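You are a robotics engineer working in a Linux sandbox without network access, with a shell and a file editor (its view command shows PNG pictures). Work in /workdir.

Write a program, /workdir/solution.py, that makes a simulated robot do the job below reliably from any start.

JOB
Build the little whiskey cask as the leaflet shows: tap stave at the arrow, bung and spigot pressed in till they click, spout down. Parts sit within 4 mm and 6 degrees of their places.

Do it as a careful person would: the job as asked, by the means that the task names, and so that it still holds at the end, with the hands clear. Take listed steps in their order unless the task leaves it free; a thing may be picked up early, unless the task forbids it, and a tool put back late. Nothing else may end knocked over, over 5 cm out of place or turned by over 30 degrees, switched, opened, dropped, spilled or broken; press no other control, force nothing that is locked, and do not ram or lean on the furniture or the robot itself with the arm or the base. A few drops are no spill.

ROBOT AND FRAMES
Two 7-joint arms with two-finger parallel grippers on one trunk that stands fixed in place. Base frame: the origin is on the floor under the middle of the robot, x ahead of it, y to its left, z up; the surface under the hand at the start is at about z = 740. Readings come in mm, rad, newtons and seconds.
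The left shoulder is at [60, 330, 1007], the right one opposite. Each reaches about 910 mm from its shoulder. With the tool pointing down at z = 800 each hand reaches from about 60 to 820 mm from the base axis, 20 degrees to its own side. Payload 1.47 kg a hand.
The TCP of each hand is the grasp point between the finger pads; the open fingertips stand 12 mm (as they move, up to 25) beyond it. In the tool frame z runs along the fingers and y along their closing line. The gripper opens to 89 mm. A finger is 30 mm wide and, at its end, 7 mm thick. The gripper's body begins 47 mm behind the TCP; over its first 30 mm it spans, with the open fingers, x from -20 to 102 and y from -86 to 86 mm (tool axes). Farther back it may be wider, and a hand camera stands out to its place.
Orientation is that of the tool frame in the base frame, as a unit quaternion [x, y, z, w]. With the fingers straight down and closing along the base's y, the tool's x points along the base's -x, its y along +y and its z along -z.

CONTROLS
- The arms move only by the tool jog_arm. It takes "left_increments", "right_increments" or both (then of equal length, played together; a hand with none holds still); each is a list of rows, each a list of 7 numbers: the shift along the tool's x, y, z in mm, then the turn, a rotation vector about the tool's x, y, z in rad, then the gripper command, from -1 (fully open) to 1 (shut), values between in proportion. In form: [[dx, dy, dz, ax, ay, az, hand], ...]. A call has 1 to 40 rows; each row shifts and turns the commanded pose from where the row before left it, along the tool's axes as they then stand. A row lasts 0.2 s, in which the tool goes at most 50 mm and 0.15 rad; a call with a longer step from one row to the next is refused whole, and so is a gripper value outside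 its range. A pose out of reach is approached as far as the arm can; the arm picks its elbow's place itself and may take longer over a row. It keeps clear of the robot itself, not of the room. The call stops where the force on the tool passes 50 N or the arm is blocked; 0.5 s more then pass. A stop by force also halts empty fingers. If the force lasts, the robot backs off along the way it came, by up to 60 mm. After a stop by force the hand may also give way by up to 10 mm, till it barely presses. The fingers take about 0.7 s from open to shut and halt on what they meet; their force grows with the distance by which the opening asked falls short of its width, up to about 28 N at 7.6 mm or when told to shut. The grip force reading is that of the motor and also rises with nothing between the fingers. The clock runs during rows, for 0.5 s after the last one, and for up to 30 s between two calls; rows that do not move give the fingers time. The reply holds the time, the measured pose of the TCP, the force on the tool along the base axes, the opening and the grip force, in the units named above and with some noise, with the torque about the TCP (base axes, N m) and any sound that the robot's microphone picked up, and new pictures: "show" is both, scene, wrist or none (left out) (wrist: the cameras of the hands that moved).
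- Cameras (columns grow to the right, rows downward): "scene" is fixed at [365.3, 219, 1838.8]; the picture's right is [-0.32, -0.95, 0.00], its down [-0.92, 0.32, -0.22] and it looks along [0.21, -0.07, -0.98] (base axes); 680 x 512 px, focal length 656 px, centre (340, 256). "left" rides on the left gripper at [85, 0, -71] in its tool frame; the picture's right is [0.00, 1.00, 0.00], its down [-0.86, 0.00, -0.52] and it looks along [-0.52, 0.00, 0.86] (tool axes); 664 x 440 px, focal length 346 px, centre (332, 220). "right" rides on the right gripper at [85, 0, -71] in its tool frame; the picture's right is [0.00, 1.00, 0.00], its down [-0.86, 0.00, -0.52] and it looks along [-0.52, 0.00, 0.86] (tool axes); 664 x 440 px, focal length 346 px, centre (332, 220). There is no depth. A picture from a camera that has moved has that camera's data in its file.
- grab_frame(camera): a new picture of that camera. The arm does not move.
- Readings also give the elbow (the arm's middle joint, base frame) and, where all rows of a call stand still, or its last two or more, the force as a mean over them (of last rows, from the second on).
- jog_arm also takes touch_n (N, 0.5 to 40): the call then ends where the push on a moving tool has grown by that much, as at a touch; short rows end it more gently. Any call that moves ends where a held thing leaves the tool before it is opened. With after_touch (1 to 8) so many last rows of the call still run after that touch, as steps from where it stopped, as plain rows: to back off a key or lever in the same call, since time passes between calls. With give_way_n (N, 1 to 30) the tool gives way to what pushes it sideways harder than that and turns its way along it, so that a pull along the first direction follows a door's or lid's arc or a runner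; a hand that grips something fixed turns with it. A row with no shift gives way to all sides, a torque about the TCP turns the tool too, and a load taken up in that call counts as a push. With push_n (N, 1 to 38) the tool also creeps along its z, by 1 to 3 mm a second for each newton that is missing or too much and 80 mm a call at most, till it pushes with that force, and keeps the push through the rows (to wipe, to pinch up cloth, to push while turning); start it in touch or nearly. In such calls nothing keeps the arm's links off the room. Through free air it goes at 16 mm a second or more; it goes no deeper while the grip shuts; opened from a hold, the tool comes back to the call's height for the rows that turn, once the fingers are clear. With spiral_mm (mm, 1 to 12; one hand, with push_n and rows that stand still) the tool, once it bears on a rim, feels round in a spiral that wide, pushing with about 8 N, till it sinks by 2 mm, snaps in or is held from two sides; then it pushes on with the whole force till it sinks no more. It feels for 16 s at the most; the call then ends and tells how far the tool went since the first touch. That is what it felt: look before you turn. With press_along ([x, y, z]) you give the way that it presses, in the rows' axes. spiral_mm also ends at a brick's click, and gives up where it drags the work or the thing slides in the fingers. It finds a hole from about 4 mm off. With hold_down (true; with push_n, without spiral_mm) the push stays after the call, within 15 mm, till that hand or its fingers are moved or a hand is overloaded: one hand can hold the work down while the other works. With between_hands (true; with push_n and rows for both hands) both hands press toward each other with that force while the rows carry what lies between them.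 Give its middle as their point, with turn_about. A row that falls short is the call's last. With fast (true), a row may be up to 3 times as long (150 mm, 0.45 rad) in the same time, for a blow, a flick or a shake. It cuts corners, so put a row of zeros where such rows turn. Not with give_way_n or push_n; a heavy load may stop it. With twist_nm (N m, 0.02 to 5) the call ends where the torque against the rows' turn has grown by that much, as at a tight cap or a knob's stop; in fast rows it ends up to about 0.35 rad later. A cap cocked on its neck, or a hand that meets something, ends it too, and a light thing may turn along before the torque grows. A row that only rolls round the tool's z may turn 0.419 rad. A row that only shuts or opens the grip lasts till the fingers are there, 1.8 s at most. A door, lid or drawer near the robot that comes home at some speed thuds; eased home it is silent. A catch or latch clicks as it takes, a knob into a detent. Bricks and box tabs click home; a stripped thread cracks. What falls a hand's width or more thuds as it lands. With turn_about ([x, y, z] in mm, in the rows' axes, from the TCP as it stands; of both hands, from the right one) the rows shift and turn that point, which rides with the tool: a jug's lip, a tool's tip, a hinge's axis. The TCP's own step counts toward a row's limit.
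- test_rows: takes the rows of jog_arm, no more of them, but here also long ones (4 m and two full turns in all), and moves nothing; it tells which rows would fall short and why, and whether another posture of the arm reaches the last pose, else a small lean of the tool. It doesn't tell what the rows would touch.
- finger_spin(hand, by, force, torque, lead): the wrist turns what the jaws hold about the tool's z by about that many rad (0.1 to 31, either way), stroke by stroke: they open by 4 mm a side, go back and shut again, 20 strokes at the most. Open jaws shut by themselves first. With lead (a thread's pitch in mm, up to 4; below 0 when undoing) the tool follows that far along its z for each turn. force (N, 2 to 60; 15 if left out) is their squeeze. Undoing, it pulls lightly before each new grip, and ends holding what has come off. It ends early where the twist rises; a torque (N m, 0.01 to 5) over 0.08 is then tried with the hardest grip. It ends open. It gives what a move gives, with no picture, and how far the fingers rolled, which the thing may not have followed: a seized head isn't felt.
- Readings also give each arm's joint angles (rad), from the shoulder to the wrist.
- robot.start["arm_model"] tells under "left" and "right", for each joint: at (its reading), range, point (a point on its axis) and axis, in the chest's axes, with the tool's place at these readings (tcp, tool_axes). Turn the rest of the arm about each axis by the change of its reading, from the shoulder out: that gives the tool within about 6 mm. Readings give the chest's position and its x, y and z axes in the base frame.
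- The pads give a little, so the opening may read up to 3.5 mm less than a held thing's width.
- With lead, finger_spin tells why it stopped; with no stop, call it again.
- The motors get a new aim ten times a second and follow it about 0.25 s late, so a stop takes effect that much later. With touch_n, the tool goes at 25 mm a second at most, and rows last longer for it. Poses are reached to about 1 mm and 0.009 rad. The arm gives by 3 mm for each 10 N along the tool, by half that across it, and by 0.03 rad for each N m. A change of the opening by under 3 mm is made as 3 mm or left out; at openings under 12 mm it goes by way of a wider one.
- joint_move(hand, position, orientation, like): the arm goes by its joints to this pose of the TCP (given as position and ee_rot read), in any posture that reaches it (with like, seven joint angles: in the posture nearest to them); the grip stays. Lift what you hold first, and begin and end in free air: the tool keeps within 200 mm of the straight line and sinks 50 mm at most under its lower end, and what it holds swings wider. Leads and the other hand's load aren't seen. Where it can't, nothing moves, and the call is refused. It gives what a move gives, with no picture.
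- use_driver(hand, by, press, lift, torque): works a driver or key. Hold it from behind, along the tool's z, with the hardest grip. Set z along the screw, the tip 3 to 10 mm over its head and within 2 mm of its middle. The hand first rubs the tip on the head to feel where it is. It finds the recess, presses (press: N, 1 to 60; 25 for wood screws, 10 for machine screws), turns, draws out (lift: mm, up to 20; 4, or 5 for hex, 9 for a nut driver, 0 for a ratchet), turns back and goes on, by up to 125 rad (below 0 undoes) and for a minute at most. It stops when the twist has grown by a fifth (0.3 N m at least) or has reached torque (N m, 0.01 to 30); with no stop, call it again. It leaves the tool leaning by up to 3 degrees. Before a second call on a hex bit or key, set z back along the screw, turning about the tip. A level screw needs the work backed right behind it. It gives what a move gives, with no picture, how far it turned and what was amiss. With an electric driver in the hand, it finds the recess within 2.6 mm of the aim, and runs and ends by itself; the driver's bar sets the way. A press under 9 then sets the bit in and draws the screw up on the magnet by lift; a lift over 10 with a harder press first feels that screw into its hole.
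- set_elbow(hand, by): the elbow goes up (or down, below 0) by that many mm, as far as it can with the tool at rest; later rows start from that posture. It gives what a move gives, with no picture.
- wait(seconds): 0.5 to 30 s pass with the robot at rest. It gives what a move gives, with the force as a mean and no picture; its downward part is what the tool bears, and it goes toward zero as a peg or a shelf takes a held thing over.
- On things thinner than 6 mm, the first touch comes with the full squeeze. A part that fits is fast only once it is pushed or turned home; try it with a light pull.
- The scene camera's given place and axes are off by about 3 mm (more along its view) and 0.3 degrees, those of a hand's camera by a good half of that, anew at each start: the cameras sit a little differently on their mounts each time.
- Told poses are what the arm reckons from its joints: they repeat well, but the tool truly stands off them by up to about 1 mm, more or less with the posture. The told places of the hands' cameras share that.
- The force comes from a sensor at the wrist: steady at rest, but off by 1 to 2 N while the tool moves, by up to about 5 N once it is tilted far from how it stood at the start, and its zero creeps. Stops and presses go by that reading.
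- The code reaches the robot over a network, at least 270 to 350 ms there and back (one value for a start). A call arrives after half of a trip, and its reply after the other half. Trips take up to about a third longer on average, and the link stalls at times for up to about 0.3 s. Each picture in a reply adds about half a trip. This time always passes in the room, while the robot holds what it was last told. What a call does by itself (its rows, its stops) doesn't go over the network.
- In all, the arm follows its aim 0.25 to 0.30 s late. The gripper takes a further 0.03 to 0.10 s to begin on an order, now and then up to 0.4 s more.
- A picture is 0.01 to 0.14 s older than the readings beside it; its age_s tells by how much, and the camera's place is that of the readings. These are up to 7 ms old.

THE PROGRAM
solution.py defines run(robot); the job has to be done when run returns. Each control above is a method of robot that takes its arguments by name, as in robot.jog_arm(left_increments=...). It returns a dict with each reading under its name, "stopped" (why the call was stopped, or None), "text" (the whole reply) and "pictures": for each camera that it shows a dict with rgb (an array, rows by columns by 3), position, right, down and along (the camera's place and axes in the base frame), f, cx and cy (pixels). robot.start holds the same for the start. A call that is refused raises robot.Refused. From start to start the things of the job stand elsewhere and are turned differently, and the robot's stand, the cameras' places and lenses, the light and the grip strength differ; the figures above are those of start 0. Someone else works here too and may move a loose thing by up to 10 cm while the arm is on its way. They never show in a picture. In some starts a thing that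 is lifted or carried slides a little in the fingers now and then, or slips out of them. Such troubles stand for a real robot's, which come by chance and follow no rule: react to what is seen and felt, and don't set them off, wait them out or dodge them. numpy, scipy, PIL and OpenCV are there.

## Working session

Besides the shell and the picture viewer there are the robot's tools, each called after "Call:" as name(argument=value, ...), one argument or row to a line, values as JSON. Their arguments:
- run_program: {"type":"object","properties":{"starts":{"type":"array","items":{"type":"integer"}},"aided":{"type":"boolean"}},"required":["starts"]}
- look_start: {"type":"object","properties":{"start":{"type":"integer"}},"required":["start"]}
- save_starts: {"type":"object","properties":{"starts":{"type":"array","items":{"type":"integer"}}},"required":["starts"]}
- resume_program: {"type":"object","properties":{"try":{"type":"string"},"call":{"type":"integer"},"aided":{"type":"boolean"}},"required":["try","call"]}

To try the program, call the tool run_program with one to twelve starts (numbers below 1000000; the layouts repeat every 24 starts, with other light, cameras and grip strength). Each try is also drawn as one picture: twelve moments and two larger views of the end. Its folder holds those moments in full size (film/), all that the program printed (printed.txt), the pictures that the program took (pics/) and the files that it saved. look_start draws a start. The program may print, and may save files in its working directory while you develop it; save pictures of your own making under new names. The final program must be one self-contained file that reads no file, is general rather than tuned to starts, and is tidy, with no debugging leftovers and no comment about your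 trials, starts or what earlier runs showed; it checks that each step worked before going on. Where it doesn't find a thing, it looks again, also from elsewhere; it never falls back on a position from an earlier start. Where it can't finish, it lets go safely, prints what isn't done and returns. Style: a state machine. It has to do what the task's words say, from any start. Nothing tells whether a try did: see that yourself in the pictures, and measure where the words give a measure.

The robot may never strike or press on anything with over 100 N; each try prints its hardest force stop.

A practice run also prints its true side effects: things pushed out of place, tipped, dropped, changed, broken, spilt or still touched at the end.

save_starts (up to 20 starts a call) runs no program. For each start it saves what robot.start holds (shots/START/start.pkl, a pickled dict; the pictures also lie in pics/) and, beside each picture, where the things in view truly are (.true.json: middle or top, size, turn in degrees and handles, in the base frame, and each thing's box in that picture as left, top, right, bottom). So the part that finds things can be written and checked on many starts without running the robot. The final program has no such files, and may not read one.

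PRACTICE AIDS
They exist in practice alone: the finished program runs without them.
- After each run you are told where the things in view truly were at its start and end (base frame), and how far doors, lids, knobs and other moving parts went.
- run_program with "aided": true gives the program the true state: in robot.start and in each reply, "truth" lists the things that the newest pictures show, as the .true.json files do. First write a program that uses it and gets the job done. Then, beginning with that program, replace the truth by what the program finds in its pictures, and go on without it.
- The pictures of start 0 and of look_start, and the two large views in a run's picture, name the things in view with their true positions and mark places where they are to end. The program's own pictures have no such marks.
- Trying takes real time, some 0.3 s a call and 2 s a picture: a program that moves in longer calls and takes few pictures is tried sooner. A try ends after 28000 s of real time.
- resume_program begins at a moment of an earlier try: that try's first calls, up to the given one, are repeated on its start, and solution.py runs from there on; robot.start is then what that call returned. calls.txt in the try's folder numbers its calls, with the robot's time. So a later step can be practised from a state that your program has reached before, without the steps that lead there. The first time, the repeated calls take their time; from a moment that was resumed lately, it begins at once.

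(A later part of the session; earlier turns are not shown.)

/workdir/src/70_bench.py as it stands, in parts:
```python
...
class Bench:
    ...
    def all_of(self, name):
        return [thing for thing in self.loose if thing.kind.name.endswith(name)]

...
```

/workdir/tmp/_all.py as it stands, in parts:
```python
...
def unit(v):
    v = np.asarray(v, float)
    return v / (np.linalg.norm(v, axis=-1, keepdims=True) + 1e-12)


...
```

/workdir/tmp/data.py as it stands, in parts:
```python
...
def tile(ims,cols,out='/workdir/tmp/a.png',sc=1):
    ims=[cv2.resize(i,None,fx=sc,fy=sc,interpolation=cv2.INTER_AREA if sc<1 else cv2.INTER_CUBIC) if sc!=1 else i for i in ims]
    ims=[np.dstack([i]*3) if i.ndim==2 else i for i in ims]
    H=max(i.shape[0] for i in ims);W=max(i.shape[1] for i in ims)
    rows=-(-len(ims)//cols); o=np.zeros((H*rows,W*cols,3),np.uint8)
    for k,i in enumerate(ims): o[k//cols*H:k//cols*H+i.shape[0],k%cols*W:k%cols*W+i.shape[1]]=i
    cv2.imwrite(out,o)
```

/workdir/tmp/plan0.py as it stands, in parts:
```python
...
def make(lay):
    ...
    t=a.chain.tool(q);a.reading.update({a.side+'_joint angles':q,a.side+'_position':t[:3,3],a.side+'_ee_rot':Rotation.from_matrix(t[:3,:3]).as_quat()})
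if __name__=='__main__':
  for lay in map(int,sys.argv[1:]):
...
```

Call:
run_program(
  starts=[0,1],
)

```text
start 0: the program ran to its end; ended at 341 s after 197 calls; force stops 0; side effects: none; picture: runs/011_start0/film.png
truly, at the start (base frame, mm): cask stand middle [509.0, 125.0, 761.0], turned -91.0 degrees; tap stave middle [542.0, 460.0, 808.0], turned -101.0 degrees; oak stave middle [531.0, 389.0, 808.0], turned -100.0 degrees; oak stave middle [509.0, 321.0, 808.0], turned -100.0 degrees; oak stave middle [688.0, 483.0, 749.0], turned -99.0 degrees; oak stave middle [593.0, 482.0, 754.0], turned 163.0 degrees; oak stave middle [541.0, 308.0, 799.0], turned -119.0 degrees; oak stave middle [900.0, 415.0, 748.0], turned -165.0 degrees; oak stave middle [808.0, 397.0, 748.0], turned 172.0 degrees; iron hoop middle [528.0, -62.0, 746.0], turned 90.0 degrees; copper hoop middle [708.0, -57.0, 746.0], turned -86.0 degrees; brass hoop middle [516.0, -211.0, 746.0], turned 112.0 degrees; cask head middle [774.0, -216.0, 754.0], turned 81.0 degrees; bung middle [763.0, 63.0, 752.0], turned 91.0 degrees; brass spigot middle [676.0, 107.0, 773.0], turned -86.0 degrees; finial middle [570.0, -355.0, 759.0], turned -90.0 degrees
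truly, at the end (base frame, mm): cask stand middle [509.0, 125.0, 761.0], turned -91.0 degrees; tap stave middle [469.0, 126.0, 826.0], turned -92.0 degrees; oak stave middle [484.0, 90.0, 826.0], turned -47.0 degrees; oak stave middle [509.0, 321.0, 808.0], turned -100.0 degrees; oak stave middle [399.0, 257.0, 802.0], turned 180.0 degrees; oak stave middle [520.0, 74.0, 826.0], turned -1.0 degrees; oak stave middle [541.0, 308.0, 799.0], turned -119.0 degrees; oak stave middle [900.0, 415.0, 748.0], turned -165.0 degrees; oak stave middle [808.0, 397.0, 748.0], turned 172.0 degrees; iron hoop middle [528.0, -62.0, 746.0], turned 90.0 degrees; copper hoop middle [708.0, -57.0, 746.0], turned -86.0 degrees; brass hoop middle [516.0, -211.0, 746.0], turned 112.0 degrees; cask head middle [774.0, -216.0, 754.0], turned 81.0 degrees; bung middle [763.0, 63.0, 752.0], turned 91.0 degrees; brass spigot middle [676.0, 107.0, 773.0], turned -86.0 degrees; finial middle [570.0, -355.0, 759.0], turned -90.0 degrees
END staves built 3 calls 197

start 1: the program ran to its end; ended at 229 s after 118 calls; force stops 0; side effects: none; picture: runs/011_start1/film.png
truly, at the start (base frame, mm): cask stand middle [593.0, 60.0, 761.0], turned -90.0 degrees; tap stave middle [566.0, 357.0, 808.0], turned -90.0 degrees; oak stave middle [400.0, 251.0, 748.0], turned 122.0 degrees; oak stave middle [534.0, 193.0, 749.0], turned 0.0 degrees; oak stave middle [590.0, 432.0, 748.0], turned -151.0 degrees; oak stave middle [670.0, 298.0, 768.0], turned 82.0 degrees; oak stave middle [618.0, 220.0, 808.0], turned 33.0 degrees; oak stave middle [710.0, 451.0, 748.0], turned 106.0 degrees; oak stave middle [691.0, 382.0, 755.0], turned -172.0 degrees; iron hoop middle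 [414.0, -52.0, 746.0], turned -78.0 degrees; copper hoop middle [724.0, -100.0, 746.0], turned -84.0 degrees; brass hoop middle [423.0, -285.0, 746.0], turned -151.0 degrees; cask head middle [826.0, -271.0, 754.0], turned 114.0 degrees; bung middle [761.0, 12.0, 762.0], turned -84.0 degrees; brass spigot middle [757.0, 65.0, 773.0], turned -84.0 degrees; finial middle [570.0, -405.0, 759.0], turned -90.0 degrees
truly, at the end (base frame, mm): cask stand middle [593.0, 60.0, 761.0], turned -90.0 degrees; tap stave middle [552.0, 59.0, 826.0], turned -89.0 degrees; oak stave middle [397.0, 308.0, 749.0], turned -169.0 degrees; oak stave middle [534.0, 193.0, 749.0], turned 0.0 degrees; oak stave middle [590.0, 432.0, 748.0], turned -151.0 degrees; oak stave middle [670.0, 298.0, 768.0], turned 82.0 degrees; oak stave middle [569.0, 23.0, 826.0], turned -44.0 degrees; oak stave middle [710.0, 451.0, 748.0], turned 106.0 degrees; oak stave middle [691.0, 382.0, 755.0], turned -172.0 degrees; iron hoop middle [414.0, -52.0, 746.0], turned -78.0 degrees; copper hoop middle [724.0, -100.0, 746.0], turned -84.0 degrees; brass hoop middle [423.0, -285.0, 746.0], turned -151.0 degrees; cask head middle [826.0, -271.0, 754.0], turned 114.0 degrees; bung middle [761.0, 12.0, 762.0], turned -84.0 degrees; brass spigot middle [757.0, 65.0, 773.0], turned -84.0 degrees; stave holder middle [650.0, 285.0, 750.0], turned -90.0 degrees
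~~~~~~~~~~~~~~~~~~~~~~~~~~~~~~~~~~~~~~~~~~~~^^^^^^^
  File "solution.py", line 1649, in stand_up
    arm.travel(self.room(arm), q)
    ~~~~~~~~~~^^^^^^^^^^^^^^^^^^^
  File "solution.py", line 1107, in travel
    self.swing(q)
    ~~~~~~~~~~^^^
  File "solution.py", line 1096, in swing
    raise Trouble(f"the {self.side} arm was stopped: {reply['stopped']}")
<run_path>.Trouble: the left arm was stopped: stopped (left hand): the held thing left the tool; the commanded pose is now the measured one

END staves built 2 calls 118
```

```bash
cd /workdir; cat runs/011_start0/log.txt | cut -c1-220
```

```text
[0] STATE survey built 0 real 0
[1]    l join 0  [ 420.   429.7 1029.7] w 88.8 F [ 0.3 -0.2  0.2] t 3.6
[2]    r join 0  [ 420.3 -273.4 1004. ] w 88.8 F [0.2 0.7 1.4] t 5.5
[4]    r join 0  [ 590.9 -301.3 1001.8] w 88.8 F [-0.3  0.3  1.2] t 7.9
[6]    r jog_ 4  [ 729.3 -229.9 1003.7] w 88.8 F [-0.2 -0.5  0.9] t 10.2
[8]    r jog_ 5  [ 634.   -82.8 1009. ] w 88.8 F [-0.2 -0.1  0.7] t 12.6
[10]    r jog_ 6  [ 464.6  -84.5 1010. ] w 88.8 F [-0.6  1.   0.4] t 15.4
[12]    r join 0  [ 420.1 -430.2 1029.7] w 88.8 F [ 0.2 -0.4 -0.4] t 19.1
[13]    l join 0  [ 390.4  209.2 1006.3] w 88.8 F [-0.2  0.1 -0.4] t 21.1
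[15]    l jog_ 5  [ 556.4  172.9 1008.5] w 88.8 F [-0.3  0.  -0.3] t 24.4
[17]    l jog_ 5  [ 718.3  202.  1006.2] w 88.8 F [ 0.3  0.6 -0.1] t 26.8
[19]    l jog_ 7  [ 743.3  446.7 1004.2] w 88.8 F [ 0.4 -0.1 -0.2] t 29.7
[21]    l join 0  [ 541.8  462.  1007.4] w 88.8 F [0.4 0.4 0. ] t 33.1
[23]    l join 0  [ 379.7  468.2 1000. ] w 88.8 F [-0.3  0.  -0.1] t 36.0
[24] missing [] strays 0
[24]    stand 0.64 [509. 125. 761.] tilt 0
[24]    rack 0.52 [612. 373. 750.] tilt 0
[24]    holder 0.57 [677.  82. 753.] tilt 0
[24]    leaflet 0.74 [889. 109. 873.] tilt 0
[24]    head 0.74 [ 775. -218.  757.] tilt 0
[24]    iron hoop 0.64 [530. -62. 746.] tilt 2
[24]    copper hoop 0.68 [710. -58. 748.] tilt 1
[24]    brass hoop 0.73 [ 517. -212.  748.] tilt 0
[24]    spigot 0.63 [677. 107. 774.] tilt 4
[24]    bung 0.46 [762.  62. 752.] tilt 83
[24]    oak stave 0.75 [899. 414. 747.] tilt 90
[24]    oak stave 0.70 [688. 483. 749.] tilt 89
[24]    oak stave 0.66 [593. 481. 752.] tilt 90
[24]    oak stave 0.67 [531. 388. 806.] tilt 0
[24]    oak stave 0.66 [541. 308. 798.] tilt 38
[24]    oak stave 0.70 [808. 397. 747.] tilt 90
[24]    oak stave 0.68 [509. 320. 805.] tilt 10
[24]    tap stave 0.65 [543. 459. 806.] tilt 0
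[25]    l join 0  [521.9 127.1 889.9] w 88.8 F [-0.2 -0.1  0.2] t 66.9
[27]    l join 0  [521.9 125.1 889.6] w 88.8 F [-0.2 -0.1  0.2] t 71.0
[29]    l join 0  [521.9 125.  890. ] w 88.8 F [-0.1  0.1  0. ] t 74.4
[30] camera left [-1.4  0.4 -0.5  1.   2.  -0.3] told [ 0.7 -0.4  0.4  0.1  0.  -0. ] stand [521.9  124.44 739.99] 178.9569842835673
[31]    l join 0  [ 419.9  429.6 1030.2] w 88.8 F [0.  0.  0.1] t 78.6
[32]    r join 0  [522.1 124.5 889.7] w 88.8 F [ 0.2  0.  -0.1] t 82.0
[34]    r join 0  [522.5 124.1 889.5] w 88.8 F [-0.2  0.2 -0.3] t 85.4
[36]    r join 0  [522.3 124.5 889.9] w 88.8 F [-0.3  0.1  0.1] t 88.7
[37] camera right [-0.7 -0.1  1.8  1.5 -1.1  1.4] told [ 0.2  0.4  0.9 -0.  -0.  -0.1] stand [522.42 124.82 739.99] 178.9526214919708
[37] refit rack True 0.69 [612.  373.1 750.5] tilt 0.0 [ 0.2  0.  -0.   0.   0.   0. ]
[37] refit holder True 0.72 [676.5  81.8 753.5] tilt 0.0 [-0.3 -0.5 -0.  -0.  -0.   0.1]
[37] refit leaflet True 0.86 [889.5 109.6 873. ] tilt 0.0 [ 0.4  0.5  0.  -0.  -0.  -0. ]
[37] refit head True 0.77 [ 774.  -216.9  754.1] tilt 0.4 [-1.1  0.8 -2.9  0.1 -0.1  0.3]
[37] refit iron hoop True 0.77 [528.7 -61.8 745.9] tilt 0.4 [-1.5 -0.1  0.2  0.2  1.9 -2.9]
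[37] refit copper hoop True 0.82 [708.3 -57.8 746.5] tilt 0.3 [-1.4  0.3 -1.2  0.5  0.3  0.9]
[37] refit brass hoop True 0.81 [ 516.  -211.4  745.9] tilt 0.2 [-1.4  1.  -2.   0.5  0.2 -1.4]
[37] refit spigot True 0.73 [676.4 106.5 774. ] tilt 0.9 [-0.1 -0.3 -0.4  0.7  2.8 -0.8]
[37] refit bung True 0.70 [762.4  61.9 752. ] tilt 88.6 [ 0.1  0.  -0.2  5.1  1.5 -2.6]
[37] refit oak stave True 0.75 [900.1 414.  746.3] tilt 90.3 [ 0.7  0.2 -0.8  0.2 -1.   0. ]
[37] refit oak stave True 0.72 [688.2 482.7 747.6] tilt 88.9 [ 0.2  0.2 -0.9  0.1  0.1 -0. ]
[37] refit oak stave True 0.71 [593.3 481.4 752.6] tilt 90.4 [0.2 0.2 0.1 0.2 0.2 0. ]
[37] refit oak stave True 0.70 [531.3 388.5 807.4] tilt 0.5 [ 0.1  0.3  1.  -0.2 -0.1  0.2]
[37] refit oak stave True 0.77 [540.8 307.9 798.3] tilt 37.9 [ 0.2  0.2  0.4 -0.  -0.2 -0.4]
[37] refit oak stave True 0.68 [808.8 396.6 747.1] tilt 90.4 [ 0.4 -0.  -0.3 -0.  -0.2  0. ]
[37] refit oak stave True 0.68 [509.5 320.3 806. ] tilt 9.6 [ 0.1  0.3  1.  -0.4  0.1 -0.1]
[37] refit tap stave True 0.65 [542.7 459.6 807.6] tilt 0.5 [-0.1  0.4  1.2  0.  -0.1 -0.1]
[37] STATE staves built 0 real 101
[38]    r join 0  [ 458.6 -109.1  947. ] w 88.8 F [-0.3  0.2  0.8] t 94.5
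[39] PICK tap stave [543. 460. 808.] tilt 0
[40]    l jog_ 5  [512.6 488.6 915.4] w 88.8 F [0.3 0.  0.1] t 97.6
[42]    l join 0  [545.7 459.4 943.2] w 88.8 F [ 0.  -0.1  0.1] t 101.1
[43] refit tap stave True 0.71 [542.5 459.7 808.4] tilt 0.5 [-0.2  0.   0.8  0.7  0.  -0.3]
[44]    l jog_ 1  [546.9 457.8 943.7] w 28.1 F [ 0.  -0.1  0. ] t 103.4
[45]    l jog_ 1  [546.9 457.8 943.8] w 28.1 F [-0.1 -0.1 -0.1] t 104.5
[46]    l jog_ 2  [546.1 458.2 905.9] w 28.1 F [0.  0.  0.2] t 105.7
[47]    l jog_ 1  [545.9 458.1 903.9] w 28.1 F [ 0.  -0.1  0. ] t 106.8
[48]    l jog_ 1  [546.2 458.2 905.4] w 28.1 F [ 0.  -0.2  0. ] t 107.9
[49]    l jog_ 8 T [546.3 458.7 867.7] w 28.1 F [-0.2  0.   0.2] t 110.4
[49] feel left -1.2
[50]    l jog_ 1  [546.2 458.5 869. ] w 11.5 F [-0.6 -0.1  0.2] t 111.9
[51]    l jog_ 6  [545.4 458.3 942.7] w 11.5 F [-0.5  0.  -0.5] t 114.0
[52] load 0.68 [-2.1 -0.7  2.9  0.1  0.7 -0.7]
[52] grasp top cost 1.7 width 11.6 open 27.6 [ 0.   -2.71 60.45] [ 0.  0. -1.] [-1.  0.  0.]
[53]    l join 0  [ 545.4  458.2 1013.2] w 11.5 F [ 0.  -0.1 -0.2] t 115.9
[54]    l join 0  [ 466.1  124.7 1036.4] w 11.5 F [-0.1  0.1 -0.4] t 118.0
[56] load 0.63 [ 1.2 -0.1 -2.3 -0.  -0.4  0.4]
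[57]    l jog_ 1  [ 466.9  124.1 1022.8] w 11.5 F [-0.1  0.1 -0.3] t 120.1
[58]    l jog_ 1  [ 465.8  124.4 1022.4] w 11.5 F [-0.2  0.1 -0.3] t 121.2
[59]    l jog_ 1  [ 465.6  124.7 1022. ] w 11.5 F [-0.3  0.  -0.3] t 122.2
[60]    l jog_ 23 T [466.  124.8 909.1] w 11.5 F [ 0.  -0.1 -0.3] t 127.8
[60] feel left -0.4
[62] load 0.67 [ 0.1 -0.2 -0.   0.4 -0.  -0.2]
[63]    l jog_ 1  [469.  123.9 909.3] w 11.5 F [-0.2 -0.2 -0.5] t 130.0
[64]    l jog_ 1  [467.2 124.  907.9] w 11.5 F [-0.1 -0.2 -0.3] t 131.0
[65]    l jog_ 1  [467.1 123.9 908.8] w 11.5 F [ 0.  -0.1 -0.2] t 132.2
[66]    l jog_ 4 T [472.4 125.  907.1] w 11.5 F [-0.3 -0.1 -0.1] t 133.8
[66] feel left -0.6
[67]    l jog_ 11 T [472.3 123.7 887.3] w 11.5 F [0.5 0.5 0.7] t 136.8
[67] feel left 1.2
[68]    l jog_ 1  [471.8 123.8 886.8] w 21.1 F [-0.2 -0.1  0.3] t 138.5
[69]    l jog_ 4  [472.7 123.4 937.3] w 21.1 F [ 0.  -0.1  0.1] t 140.1
[71] refit tap stave True 0.68 [469.2 123.7 826.4] tilt 0.0 [ 0.9 -0.9  0.   0.2 -0.4  0.4]
[71] STATE staves built 1 real 150
[71] PICK oak stave [531. 389. 807.] tilt 1
[72]    l join 0  [590.1 405.2 922.2] w 21.1 F [-0.6  0.   0. ] t 144.9
[74]    l join 0  [532.6 386.9 942.7] w 21.1 F [0.  0.2 0.2] t 148.8
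[75] refit oak stave True 0.67 [530.8 388.5 807.5] tilt 0.2 [-0.6 -0.   0.1  0.5  0.5  0.6]
[76]    l jog_ 1  [534.6 385.8 943.4] w 27.1 F [-0.2  0.   0.3] t 151.2
[77]    l jog_ 1  [534.6 385.8 943.4] w 27.1 F [-0.2 -0.1  0.2] t 152.2
[78]    l jog_ 2  [533.3 385.8 904.4] w 27.1 F [-0.2  0.1  0.2] t 153.5
[79]    l jog_ 1  [533.1 385.6 904. ] w 27.1 F [-0.4 -0.1  0.1] t 154.6
[80]    l jog_ 1  [533.8 386.3 903.5] w 27.1 F [-0.1 -0.1  0.4] t 155.7
[81]    l jog_ 8 T [532.7 385.8 868.1] w 27.1 F [0.  0.  0.2] t 158.2
[81] feel left 0.2
[82]    l jog_ 1  [532.6 385.8 868.3] w 11.5 F [-0.2  0.2  0.4] t 159.6
[83]    l jog_ 8  [532.7 385.4 983.3] w 11.5 F [-0.1 -0.4 -0.6] t 162.0
[84] load 0.70 [-1.7 -1.4  2.1  1.   0.5  0. ]
[84] grasp top cost 1.8 width 11.6 open 27.6 [-2.   -2.71 60.45] [ 0.  0. -1.] [-1.  0.  0.]
[85]    l join 0  [ 483.3   84.2 1186.8] w 11.5 F [-0.1  0.1 -0.2] t 165.5
[86]    l join 0  [ 483.2   84.3 1037.1] w 11.5 F [-0.3  0.  -0.2] t 167.2
[88] load 0.69 [ 1.2 -0.3 -2.8 -0.1 -0.4  1.1]
[89]    l jog_ 1  [ 485.2   84.1 1021.4] w 11.5 F [-0.2  0.1  0. ] t 169.3
[90]    l jog_ 1  [ 483.4   83.6 1021.3] w 11.5 F [ 0.   0.  -0.2] t 170.4
[91]    l jog_ 23 T [482.7  84.1 908.6] w 11.5 F [-0.3  0.  -0.2] t 175.9
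[91] feel left 0.4
[93] load 0.72 [ 0.4 -0.1  0.2  0.1 -0.2 -0.2]
[94]    l jog_ 2  [485.6  85.4 907.3] w 11.5 F [-0.3  0.  -0.2] t 178.2
[95]    l jog_ 1  [483.9  84.3 908.2] w 11.5 F [-0.2  0.1 -0.1] t 179.3
[96]    l jog_ 1  [483.8  84.3 908. ] w 11.5 F [-0.2 -0.1 -0.2] t 180.3
[97]    l jog_ 4 T [488.   88.1 907.6] w 11.5 F [-0.1 -0.2 -0.2] t 182.1
[97] feel left -0.7
[98]    l jog_ 11 T [488.5  87.9 886.7] w 11.5 F [-0.1  0.2  2.8] t 185.1
[98] feel left 1.1
[99]    l jog_ 1  [487.5  88.  885.3] w 21.1 F [-0.3  0.   0.3] t 186.4
[100]    l jog_ 4  [487.6  88.5 935.4] w 21.1 F [-0.1 -0.1  0.3] t 188.1
[102] refit oak stave True 0.67 [484.9  87.6 825.6] tilt 0.4 [-0.7 -0.4 -1.1 -0.5 -0.1  1.5]
[102] STATE staves built 2 real 195
[102] PICK oak stave [593. 481. 753.] tilt 90
[103]    l jog_ 10  [625.8 427.6 868.6] w 88.8 F [ 0.2 -0.1  0.5] t 200.8
[105]    l join 0  [612.2 577.3 838.1] w 88.8 F [-0.8 -0.3 -0.2] t 204.8
[106] refit oak stave True 0.76 [592.5 481.9 753.5] tilt 90.3 [-0.9  0.5  0.9  0.5  1.5 -0.2]
[107]    l jog_ 2  [611.1 567.2 839.7] w 56.9 F [-0.9 -0.3 -0.2] t 209.8
[108]    l jog_ 1  [611.2 567.4 839.7] w 56.9 F [-0.9 -0.3 -0.2] t 210.8
[109]    l jog_ 2  [608.3 548.4 805.5] w 56.9 F [-0.6 -0.1 -0.1] t 212.1
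[110]    l jog_ 1  [607.7 547.6 805.4] w 56.9 F [-0.9 -0.5  0.1] t 213.1
[111]    l jog_ 1  [606.7 548.1 805.7] w 56.9 F [-0.9 -0.5 -0.1] t 214.2
[112]    l jog_ 8 T [605.2 529.5 774.5] w 56.9 F [-0.9 -0.3 -0.1] t 216.7
[112] feel left -0.2
[113]    l jog_ 1  [605.3 530.  774.9] w 41.3 F [-0.9 -0.2 -0.1] t 218.2
[114]    l jog_ 6  [604.7 529.2 849.3] w 41.3 F [-0.9 -0.5 -0.7] t 220.2
[115] load 0.68 [ 0.5 -1.  -0.1  0.5  0.5 -0.2]
[115] grasp edges cost 5.6 width 40.9 open 56.9 [  0.   -21.25  49.42] [ 0.    0.87 -0.5 ] [ 0.   -0.5  -0.87]
[116]    l join 0  [604.4 529.2 999.8] w 41.3 F [-0.9 -0.2 -0.7] t 222.3
[117]    l join 0  [ 368.3  299.6 1047.2] w 41.3 F [-0.9 -0.1  0.4] t 226.8
[118]    l join 0  [368.3 299.2 896.7] w 41.3 F [-0.9  0.   0.6] t 228.3
[120] load 0.73 [-0.3 -0.   0.4  0.2 -0.3  0.1]
[121]    l jog_ 2  [369.9 299.9 859.4] w 41.3 F [-1.   0.   0.2] t 230.7
[122]    l jog_ 1  [368.  298.6 860.8] w 41.3 F [-0.8  0.   0.4] t 231.8
[123]    l jog_ 1  [369.2 298.6 860. ] w 41.3 F [-0.9 -0.2  0.3] t 232.8
[125] load 0.71 [ 0.2 -0.  -0.1  0.  -0.2 -0. ]
[126]    l jog_ 1  [369.2 300.2 855.8] w 41.3 F [-0.8 -0.3  0.3] t 234.9
[127]    l jog_ 1  [367.7 298.9 855.6] w 41.3 F [-1.  -0.2  0.5] t 236.0
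[128]    l jog_ 1  [368.7 298.7 854.5] w 41.3 F [-1.   0.   0.6] t 237.0
[129]    l jog_ 4 T [367.8 298.7 852.1] w 41.3 F [-0.8 -0.2  0.4] t 238.7
[129] feel left 0.5
[130]    l jog_ 1  [367.9 298.8 852.1] w 60.7 F [-0.9 -0.3  0.9] t 240.0
[131]    l jog_ 4  [413.3 273.4 881. ] w 60.7 F [-1.  -0.1  0.9] t 241.7
[132]    l jog_ 1  [413.8 273.6 921.8] w 88.8 F [-1.1  0.   0.9] t 242.9
[134] refit oak stave True 0.72 [347.9 308.6 801.2] tilt 0.3 [-1.5 -1.3 -1.1  0.2 -0.   1. ]
[134] STATE staves built 2 real 253
[134] PICK oak stave [348. 309. 801.] tilt 0
[135]    l jog_ 8  [404.5 309.5 918.4] w 88.8 F [-0.3 -0.2  0.4] t 247.4
[137]    l join 0  [350.5 304.8 936.8] w 88.8 F [ 0.1 -0.2  0.4] t 251.2
[138] refit oak stave True 0.72 [348.  308.6 802.1] tilt 0.5 [ 0.1 -0.   1.  -0.4  0.2 -1.4]
[139]    l jog_ 1  [351.4 305.9 938. ] w 27.6 F [-0.1 -0.1  0.4] t 253.6
[140]    l jog_ 1  [351.3 306.  937.9] w 27.6 F [-0.1 -0.1  0.4] t 254.6
[141]    l jog_ 2  [349.5 305.4 897.9] w 27.6 F [-0.1 -0.2  0.3] t 255.9
[142]    l jog_ 1  [349.7 306.4 899.4] w 27.6 F [-0.1 -0.2  0.3] t 256.9
[143]    l jog_ 1  [350.9 306.1 898.7] w 27.6 F [-0.1 -0.3  0.2] t 258.0
[144]    l jog_ 8 T [349.5 305.4 862.4] w 27.6 F [ 0.  -0.1  0.3] t 260.6
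[144] feel left -0.2
[145]    l jog_ 1  [349.3 305.4 862.7] w 11.5 F [-0.3 -0.1  0.8] t 262.1
[146]    l jog_ 6  [350.1 305.1 937.1] w 11.5 F [-0.2 -0.3 -0.2] t 264.1
[147] load 0.66 [-3.7 -0.8  3.2  0.3  0.1  0. ]
[147] grasp top cost 1.7 width 11.6 open 27.6 [-2.   -2.71 60.45] [ 0.  0. -1.] [-1.  0.  0.]
[148]    l join 0  [ 522.6   69.  1036.8] w 11.5 F [-0.3 -0.2 -0.1] t 268.4
[150] load 0.65 [ 2.5 -0.4 -4.  -0.1 -0.6  0.5]
[151]    l jog_ 1  [ 524.8   69.4 1021.3] w 11.5 F [ 0.  -0.2 -0.1] t 270.7
[152]    l jog_ 1  [ 524.3   67.7 1021.5] w 11.5 F [-0.1 -0.2 -0.2] t 271.7
[153]    l jog_ 1  [ 523.    68.1 1021.6] w 11.5 F [ 0.  -0.2  0. ] t 272.8
[154]    l jog_ 23 T [523.8  68.1 908.3] w 11.5 F [-0.2 -0.1 -0.2] t 278.2
[154] feel left 0.2
[156] load 0.74 [ 0.2 -0.3  0.6  0.5 -0.   0.3]
[157]    l jog_ 1  [524.6  71.1 908.5] w 11.5 F [-0.2 -0.1 -0.1] t 280.4
[158]    l jog_ 1  [522.7  69.5 907.2] w 11.5 F [ 0.  -0.1 -0.1] t 281.5
[159]    l jog_ 1  [522.9  69.6 907.2] w 11.5 F [-0.1 -0.2  0. ] t 282.6
[160]    l jog_ 3 T [523.6  73.7 906.9] w 11.5 F [ 0.1 -0.4  0. ] t 284.0
[160] feel left 0.2
[161]    l jog_ 11 T [523.2  74.5 886.5] w 11.5 F [-0.3  0.5  2.4] t 287.1
[161] feel left 1.2
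[162]    l jog_ 1  [523.3  74.4 885.4] w 21.1 F [ 0.  -0.1  0.3] t 288.4
[163]    l jog_ 4  [521.9  74.9 935.6] w 21.1 F [-0.2 -0.2  0.2] t 290.0
[165] refit oak stave True 0.67 [519.8  72.9 825.7] tilt 0.5 [-0.9  0.6 -0.6  0.2 -0.5  0.5]
[165] STATE staves built 3 real 296
[165] PICK oak stave [688. 483. 748.] tilt 89
[166]    l jog_ 11  [690.4 440.3 856. ] w 88.8 F [0.5 0.1 0.6] t 298.5
[168]    l join 0  [614.2 511.9 828.3] w 88.8 F [ 0.2 -0.1  0.1] t 303.5
[169] refit oak stave True 0.73 [687.6 483.3 748.1] tilt 89.6 [-0.6  0.6  0.5  0.8 -0.8 -0. ]
[170]    l jog_ 1  [606.4 511.8 828.6] w 55.9 F [ 0.3  0.1 -0.1] t 306.7
[171]    l jog_ 1  [606.4 511.8 828.6] w 55.9 F [0.4 0.  0. ] t 307.7
[172]    l jog_ 2  [632.5 502.  801.2] w 55.9 F [0.4 0.1 0.1] t 309.0
[173]    l jog_ 1  [631.  503.2 799.7] w 55.9 F [0.1 0.2 0.1] t 310.1
[174]    l jog_ 1  [632.2 501.8 801.1] w 55.9 F [0.  0.2 0.1] t 311.2
[175]    l jog_ 8 T [655.8 493.4 774.9] w 55.9 F [0.  0.1 0.1] t 313.8
[175] feel left -0.2
[176]    l jog_ 1  [656.  494.3 774.7] w 41.3 F [0.2 0.4 0.2] t 315.6
[177]    l jog_ 6  [655.4 492.6 850.1] w 41.3 F [ 0.  -0.2 -0.5] t 317.7
[178] load 0.62 [ 1.7 -0.9  0.9 -0.3 -0.8 -1. ]
[178] grasp edges cost 7.0 width 40.3 open 56.3 [  0.   -27.19  33.19] [ 0.    0.71 -0.71] [ 0.   -0.71 -0.71]
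[179]    l join 0  [ 497.5  198.4 1073.1] w 41.3 F [0.2 0.1 0. ] t 320.9
[180]    l join 0  [399.8 232.5 950.9] w 41.3 F [0.6 0.2 0.7] t 322.8
[181]    l join 0  [399.7 232.8 880.4] w 41.3 F [0.5 0.1 0.4] t 324.0
[183] load 0.73 [-0.1  0.   0.1  0.3 -0.4  0.6]
[184]    l jog_ 2  [400.7 234.8 845.5] w 41.3 F [0.3 0.2 0.7] t 326.4
[185]    l jog_ 1  [399.2 233.7 846.9] w 41.3 F [0.3 0.3 0.7] t 327.5
[186]    l jog_ 1  [399.5 233.9 845.6] w 41.3 F [0.4 0.3 0.7] t 328.6
[188] load 0.71 [-0.  -0.  -0.1  0.   0.5 -0.1]
[189]    l jog_ 1  [400.3 234.  840.8] w 41.3 F [0.2 0.4 0.5] t 330.8
[190]    l jog_ 1  [398.8 233.4 840.6] w 41.3 F [0.4 0.3 0.7] t 331.8
[191]    l jog_ 1  [399.5 234.4 841.2] w 41.3 F [0.2 0.6 0.9] t 332.9
[192]    l jog_ 5 T [399.2 232.9 837.4] w 41.3 F [0.6 0.2 1.4] t 335.1 STOP stopped in row 5 (left hand): the force on the tool changed by as much as was asked; the commanded pose now lies on the row's line, as far along
[192] feel left 0.2
[193]    l jog_ 1  [399.2 232.9 837.4] w 60.0 F [0.4 0.2 1.2] t 336.6
[194]    l jog_ 4  [398.8 192.2 880.7] w 60.0 F [0.  0.5 1.1] t 338.2
[195]    l jog_ 1  [399.3 191.1 920.4] w 88.8 F [0.4 0.2 1.1] t 339.9
[197] refit oak stave True 0.73 [399.1 257.9 801.9] tilt 0.6 [-1.1 -1.   0.1  1.   0.2 -0.1]
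[197] END staves built 3 real 339
```

View /workdir/runs/011_start0/film.png

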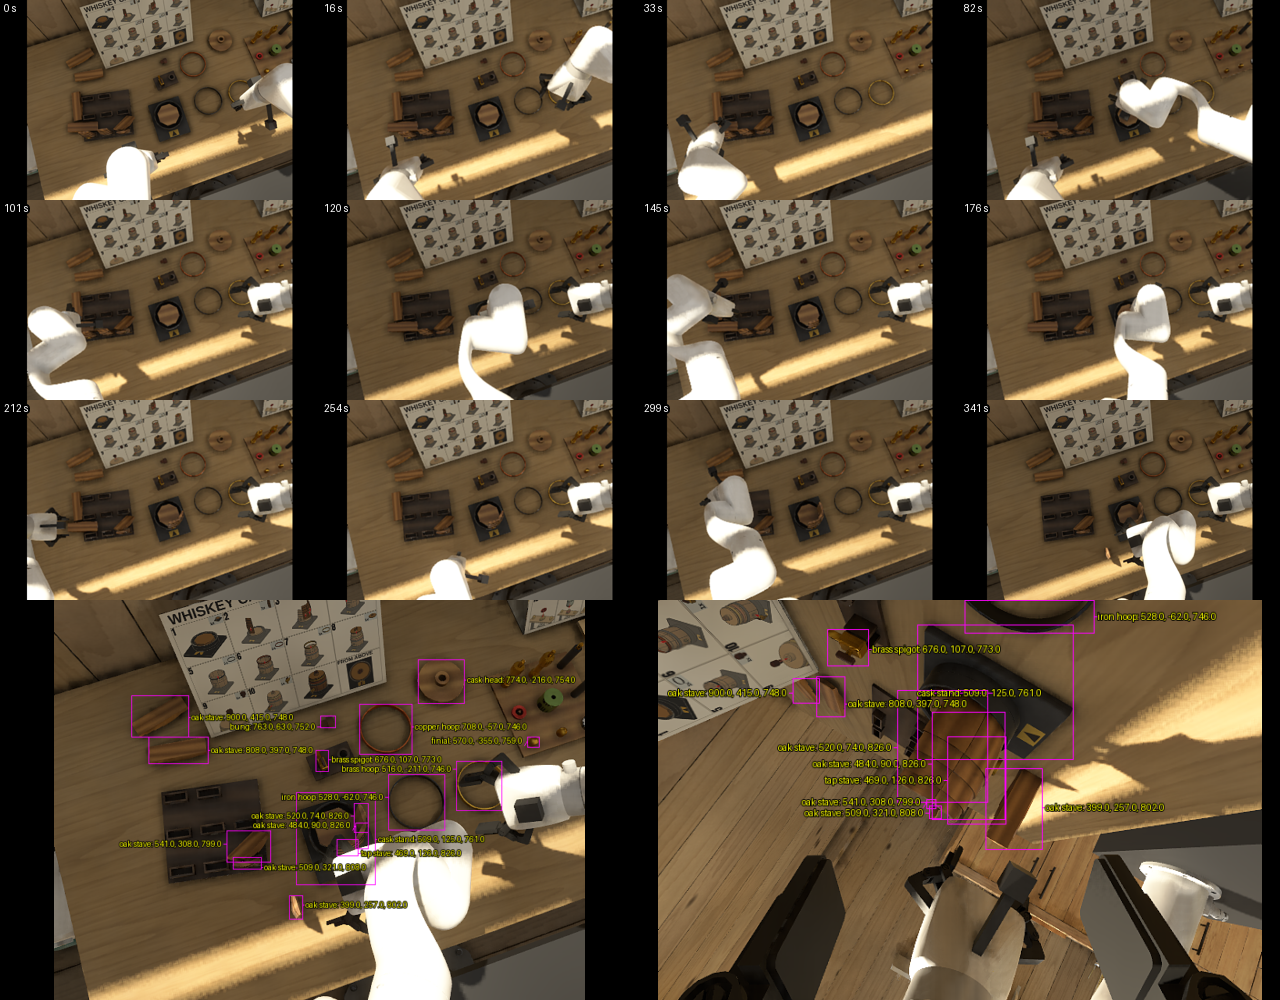

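```bash
cd /workdir; grep -v "^\[[0-9]*\]    [lr] j" runs/011_start1/log.txt | sed -n '28,200p' | cut -c1-200; tail -32 runs/011_start1/log.txt | head -14 | cut -c1-260; cat tmp/o1.txt tmp/o2.txt; ls runs/011_start1 | grep '^d'
```

```text
[36] refit bung True 0.53 [760.3  13.  762.9] tilt 2.5 [ -4.   -1.1   2.1 -12.7   3.1  29.9]
[36] refit oak stave True 0.73 [618.3 220.5 807.6] tilt 0.3 [-0.1 -0.8  1.9 -0.1  0.  -0.1]
[36] refit tap stave True 0.70 [567.1 358.2 809. ] tilt 0.4 [ 0.1 -0.6  1.9 -0.4 -0.1  0.1]
[36] refit oak stave True 0.64 [401.3 251.  747.2] tilt 89.7 [-0.1 -0.4  1.1 -0.3 -0.  -0.2]
[36] refit oak stave True 0.63 [590.5 431.8 747.1] tilt 91.4 [-0.  -0.5  1.1 -0.4  0.1 -0. ]
[36] refit oak stave True 0.63 [535.2 192.6 748.1] tilt 89.1 [-0.4 -0.6  1.7 -0.9 -0.3  0.1]
[36] refit oak stave True 0.62 [692.7 382.  754.3] tilt 85.9 [ 0.1 -0.6  1.5  0.  -0.3 -0.1]
[36] refit oak stave True 0.74 [671.  297.3 767.3] tilt 96.4 [-0.1 -0.8  0.9 -0.  -0.2 -0.1]
[36] STATE staves built 0 real 108
[38] PICK tap stave [567. 358. 809.] tilt 0
[42] refit tap stave True 0.66 [567.2 357.8 807.7] tilt 0.2 [ 0.  -0.4 -1.3  0.3  0.1  1.4]
[48] feel left 0.2
[51] load 0.65 [-0.5  0.3  1.1 -0.1 -0.8  0.4]
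[51] grasp top cost 1.7 width 11.6 open 27.6 [ 0.   -2.71 60.45] [ 0.  0. -1.] [-1.  0.  0.]
[54] load 0.64 [ 0.4 -0.2 -1.1  0.1  0.1  0.6]
[58] feel left -0.1
[60] load 0.64 [ 0.  -0.3  0.5  0.3 -0.4  0.1]
[64] feel left -0.9
[65] feel left 0.8
[69] refit tap stave True 0.63 [552.7  59.5 825.8] tilt 0.2 [ 0.6 -0.8 -0.5  0.  -0.2  0.4]
[69] STATE staves built 1 real 158
[69] PICK oak stave [618. 221. 808.] tilt 0
[73] refit oak stave True 0.71 [618.7 220.9 808.7] tilt 0.3 [ 0.4  0.4  1.1  0.6 -0.1 -0.7]
[79] feel left 0.4
[82] load 0.67 [-2.8  0.   2.5 -0.  -0.8  1.5]
[82] grasp top cost 1.5 width 11.6 open 27.6 [-2.   -2.71 60.45] [ 0.  0. -1.] [-1.  0.  0.]
[86] load 0.70 [ 0.8 -0.  -0.9  0.3  0.1 -0.7]
[90] feel left -0.2
[92] load 0.69 [ 0.  -0.3  0.2  0.3  0.1  0.1]
[96] feel left -0.2
[97] feel left -0.0
[101] refit oak stave True 0.69 [569.1  24.1 825.5] tilt 0.2 [ 1.3  0.5  0.  -0.1 -0.3  0.2]
[101] STATE staves built 2 real 203
[101] PICK oak stave [401. 251. 747.] tilt 90
[106] refit oak stave True 0.68 [401.5 252.  748.5] tilt 89.7 [0.2 1.  1.3 1.8 1.1 0. ]
[108] refit oak stave True 0.68 [401.6 252.  748.4] tilt 89.6 [ 0.1  0.  -0.1 -0.2 -0.2  0.1]
[114] feel left 0.4
[117] load 0.60 [-1.4  0.5  0.3 -0.6  1.2 -0.2]
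[117] grasp edges cost 4.3 width 43.2 open 59.2 [  0.   -20.56  26.56] [ 0.    0.71 -0.71] [ 0.   -0.71 -0.71]
[118] Traceback (most recent call last):
  File "solution.py", line 1782, in run
    state = job.step(state) if hasattr(job, "step") else getattr(job, state)(); steps += 1
                                                         ~~~~~~~~~~~~~~~~~~~^^
  File "solution.py", line 1505, in staves
    (self.set_in if grasp.style == "top" else self.stand_up)(grasp)
    ~~~~~~~~~~~~~~~~~~~~~~~~~~~~~~~~~~~~~~~~~~~~~~~~~~~~~~~~^^^^^^^
  File "solution.py", line 1649, in stand_up
    arm.travel(self.room(arm), q)
    ~~~~~~~~~~^^^^^^^^^^^^^^^^^^^
  File "solution.py", line 1107, in travel
    self.swing(q)
    ~~~~~~~~~~^^^
  File "solution.py", line 1096, in swing
    raise Trouble(f"the {self.side} arm was stopped: {reply['stopped']}")
<run_path>.Trouble: the left arm was stopped: stopped (left hand): the held thing left the tool; the commanded pose is now the measured one

[118] END staves built 2 real 238
[107]    l jog_ 1  [466.9 293.9 822.5] w 88.8 F [ 0.5  1.6 -0.6] t 210.8
[108] refit oak stave True 0.68 [401.6 252.  748.4] tilt 89.6 [ 0.1  0.  -0.1 -0.2 -0.2  0.1]
[109]    l jog_ 1  [468.  293.7 822.5] w 58.9 F [ 0.2  1.8 -0.9] t 213.7
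[110]    l jog_ 1  [468.  293.7 822.6] w 58.9 F [ 0.2  1.5 -0.8] t 214.8
[111]    l jog_ 2  [445.5 279.2 795. ] w 58.9 F [ 0.   1.7 -1. ] t 216.1
[112]    l jog_ 1  [444.9 280.  794.7] w 58.9 F [ 0.5  1.5 -0.7] t 217.2
[113]    l jog_ 1  [445.5 279.2 794.7] w 58.9 F [ 0.5  1.7 -0.8] t 218.3
[114]    l jog_ 8 T [424.  266.  769.8] w 58.9 F [ 0.9  1.7 -0.9] t 220.9
[114] feel left 0.4
[115]    l jog_ 1  [423.9 266.5 769.9] w 43.2 F [ 0.6  1.4 -0.7] t 222.8
[116]    l jog_ 6  [424.1 265.6 844. ] w 43.2 F [ 0.5  1.7 -1.6] t 224.9
[117] load 0.60 [-1.4  0.5  0.3 -0.6  1.2 -0.2]
[117] grasp edges cost 4.3 width 43.2 open 59.2 [  0.   -20.56  26.56] [ 0.    0.71 -0.71] [ 0.   -0.71 -0.71]
[118]    l join 0  [400.  272.8 882.7] w 0.0 F [-0.3 -0.5 -0.2] t 228.8 STOP stopped (left hand): the held thing left the tool; the commanded pose is now the measured one
 0 t2.0 t2.0 e6.0@60 t1.5 e5.3@60 t1.6 t2.1 t1.9 STUCK [([900.0, 413.0, 746.0], 90), ([809.0, 396.0, 747.0], 90)] 25s
 1 t1.9 t1.7 e4.9@45 t1.8 e5.3@90 t4.1 e5.6@45 t3.1 e6.9@90 t1.9 e7.6@90 t1.9 37s
2 0.523037218581027 [910.42  61.44]
 2 t2.0 t1.8 e4.7@45 t1.5 e5.3@90 t1.7 e5.9@75 t1.8 STUCK [([759.0, 281.0, 764.0], 99), ([713.0, 203.0, 754.0], 90), ([814.0, 321.0, 748.0], 90)] 32s
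3 0.8131939183559195 [914.68  74.5 ]
 3 t1.9 t1.8 f4.1@25 t2.1 e4.8@75 e5.9@90 STUCK [([400.0, 385.0, 802.0], 0), ([787.0, 403.0, 750.0], 90), ([400.0, 260.0, 802.0], 0), ([768.0, 322.0, 749.0], 85)] 45s
4 0.5486562386707393 [920.52  27.45]
 4 f4.5@25 t2.1 e5.3@45 t1.8 e4.9@60 t3.5 e5.4@60 t3.0 STUCK [([495.0, 310.0, 754.0], 90)] 87s
12 0.7853695443227618 [917.73  73.25]
12 t1.9 t1.7 e5.2@45 t1.8 e4.9@60 t4.2 e7.2@60 t3.2 STUCK [([531.0, 171.0, 748.0], 87), ([615.0, 305.0, 754.0], 90), ([738.0, 174.0, 753.0], 103)] 73s
13 0.589026173759907 [914.66  21.29]
13 t1.9 t2.0 e4.8@60 e5.7@75 e6.0@75 e8.1@90 STUCK [([400.0, 260.0, 802.0], 0), ([475.0, 360.0, 802.0], 0), ([778.0, 302.0, 753.0], 103), ([475.0, 160.0, 802.0], 0), ([350.0, 385.0, 802.0], 0), ([754.0, 222.0, 764.0], 106)] 36s
14 0.6859953527073291 [914.46  90.72]
14 t1.9 t1.8 e5.1@45 t2.0 e5.0@75 e6.5@45 e7.5@60 STUCK [([475.0, 360.0, 802.0], 0), ([400.0, 260.0, 802.0], 0), ([797.0, 395.0, 746.0], 89), ([350.0, 385.0, 802.0], 0)] 89s
15 0.6193787498262927 [913.93  77.33]
15 t1.9 t2.6 t1.9 t2.2 e4.6@45 t1.8 e6.2@90 t1.5 STUCK [([778.0, 373.0, 747.0], 89)] 12s
16 0.7370670308062289 [910.07  62.43]
16 t1.9 t1.8 t3.3 e5.2@75 t1.7 e5.5@90 t1.7 STUCK [([654.0, 132.0, 755.0], 103), ([758.0, 406.0, 748.0], 85), ([841.0, 318.0, 748.0], 90)] 22s
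17 0.635880429501194 [910.56  61.73]
17 t1.9 t1.7 t3.8 e4.6@45 e5.3@75 e7.0@60 e7.7@60 e9.2@45 STUCK [([500.0, 210.0, 802.0], 0), ([400.0, 260.0, 802.0], 0), ([350.0, 385.0, 802.0], 0), ([475.0, 360.0, 802.0], 0), ([425.0, 135.0, 802.0], 0)] 112s
18 0.6760694271692983 [961.02 111.63]
18 t1.9 t2.1 e5.6@45 t2.0 e5.8@75 t1.6 STUCK [([841.0, 531.0, 746.0], 90), ([772.0, 352.0, 769.0], 90), ([855.0, 431.0, 759.0], 95)] 14s
19 0.6689325640496908 [894.28  52.04]
19 t1.9 t1.8 e4.8@45 t1.8 e4.9@75 e5.6@45 e6.0@45 e7.5@90 STUCK [([475.0, 360.0, 802.0], 0), ([450.0, 160.0, 802.0], 0), ([350.0, 385.0, 802.0], 0), ([400.0, 260.0, 802.0], 0)] 77s
20 0.762370179792227 [908.06  57.41]
20 t1.7 t1.6 t1.7 e6.3@45 t1.7 e6.4@75 t1.8 STUCK [([881.0, 351.0, 747.0], 90)] 8s
d042_refit.jpg
d051_load.jpg
d054_load.jpg
d060_load.jpg
d069_refit.jpg
d073_refit.jpg
d082_load.jpg
d086_load.jpg
d092_load.jpg
d101_refit.jpg
d106_refit.jpg
d108_refit.jpg
d117_load.jpg
```

```bash
cd /workdir; cat tmp/o1.txt tmp/o2.txt | grep -E "^ ?[0-9]+ [tef]" | sed -n '6,12p;22,24p'; cat > tmp/top.py <<'E'
from plan0 import *
def topview(j,x0=330,x1=1010,y0=-20,y1=640,sc=0.72,mark=()):
    im=np.full((int((x1-x0)*sc),int((y1-y0)*sc),3),235,np.uint8)
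    P=lambda p:np.stack([(y1-p[...,1])*sc,(x1-p[...,0])*sc],-1)
    Q=[]
    for t in j.things:
        c={'oak stave':(60,120,190),'tap stave':(40,180,230),'rack':(90,90,90),'stand':(130,110,100),'leaflet':(255,255,255)}.get(t.kind.name,(120,160,120))
        if t in mark: c=(60,60,230)
        for q in t.quads:
            n=unit(np.cross(q[2]-q[0],q[3]-q[1]))
            if n[2]>0: Q.append((q[:,2].mean() if t.kind.loose else q[:,2].min()-3,q,np.array(c)*(0.55+0.45*abs(n@unit([.4,.3,.8])))))
    for z,q,c in sorted(Q,key=lambda a:a[0]): cv2.fillConvexPoly(im,np.round(P(q)*4).astype(np.int32),c.tolist(),cv2.LINE_AA,2)
    cv2.circle(im,tuple(P(np.array([60,330.])).astype(int).tolist()),int(715*sc),(0,0,255),1)
    return im
if __name__=='__main__':
    ims=[]
    for lay in map(int,sys.argv[1:]):
        j=make(lay);im=topview(j,sc=0.55);cv2.putText(im,'%d (%d)'%(lay,len(j.all_of('stave'))),(5,20),0,.6,(0,0,0),2);ims.append(im)
    tile(ims,4)
E
cd tmp; python3 top.py 0 1 2 3 4 5 6 7 8 9 10 11 && cp a.png b.png && python3 top.py 12 13 14 15 16 17 18 19 20 21 22 23
```

```text
12 t1.9 t1.7 e5.2@45 t1.8 e4.9@60 t4.2 e7.2@60 t3.2 STUCK [([531.0, 171.0, 748.0], 87), ([615.0, 305.0, 754.0], 90), ([738.0, 174.0, 753.0], 103)] 73s
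13 t1.9 t2.0 e4.8@60 e5.7@75 e6.0@75 e8.1@90 STUCK [([400.0, 260.0, 802.0], 0), ([475.0, 360.0, 802.0], 0), ([778.0, 302.0, 753.0], 103), ([475.0, 160.0, 802.0], 0), ([350.0, 385.0, 802.0], 0), ([754.0, 222.0, 764.0], 106)] 36s
14 t1.9 t1.8 e5.1@45 t2.0 e5.0@75 e6.5@45 e7.5@60 STUCK [([475.0, 360.0, 802.0], 0), ([400.0, 260.0, 802.0], 0), ([797.0, 395.0, 746.0], 89), ([350.0, 385.0, 802.0], 0)] 89s
15 t1.9 t2.6 t1.9 t2.2 e4.6@45 t1.8 e6.2@90 t1.5 STUCK [([778.0, 373.0, 747.0], 89)] 12s
16 t1.9 t1.8 t3.3 e5.2@75 t1.7 e5.5@90 t1.7 STUCK [([654.0, 132.0, 755.0], 103), ([758.0, 406.0, 748.0], 85), ([841.0, 318.0, 748.0], 90)] 22s
17 t1.9 t1.7 t3.8 e4.6@45 e5.3@75 e7.0@60 e7.7@60 e9.2@45 STUCK [([500.0, 210.0, 802.0], 0), ([400.0, 260.0, 802.0], 0), ([350.0, 385.0, 802.0], 0), ([475.0, 360.0, 802.0], 0), ([425.0, 135.0, 802.0], 0)] 112s
18 t1.9 t2.1 e5.6@45 t2.0 e5.8@75 t1.6 STUCK [([841.0, 531.0, 746.0], 90), ([772.0, 352.0, 769.0], 90), ([855.0, 431.0, 759.0], 95)] 14s
6 0.719310259855719 [911.86  58.26]
7 0.5460134491140608 [907.6   61.07]
8 0.7306355260523144 [907.76   9.43]
9 0.8641747422189467 [914.79  65.32]
10 0.7356511395342805 [916.04  80.47]
11 0.710672347666114 [914.39 173.75]
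```

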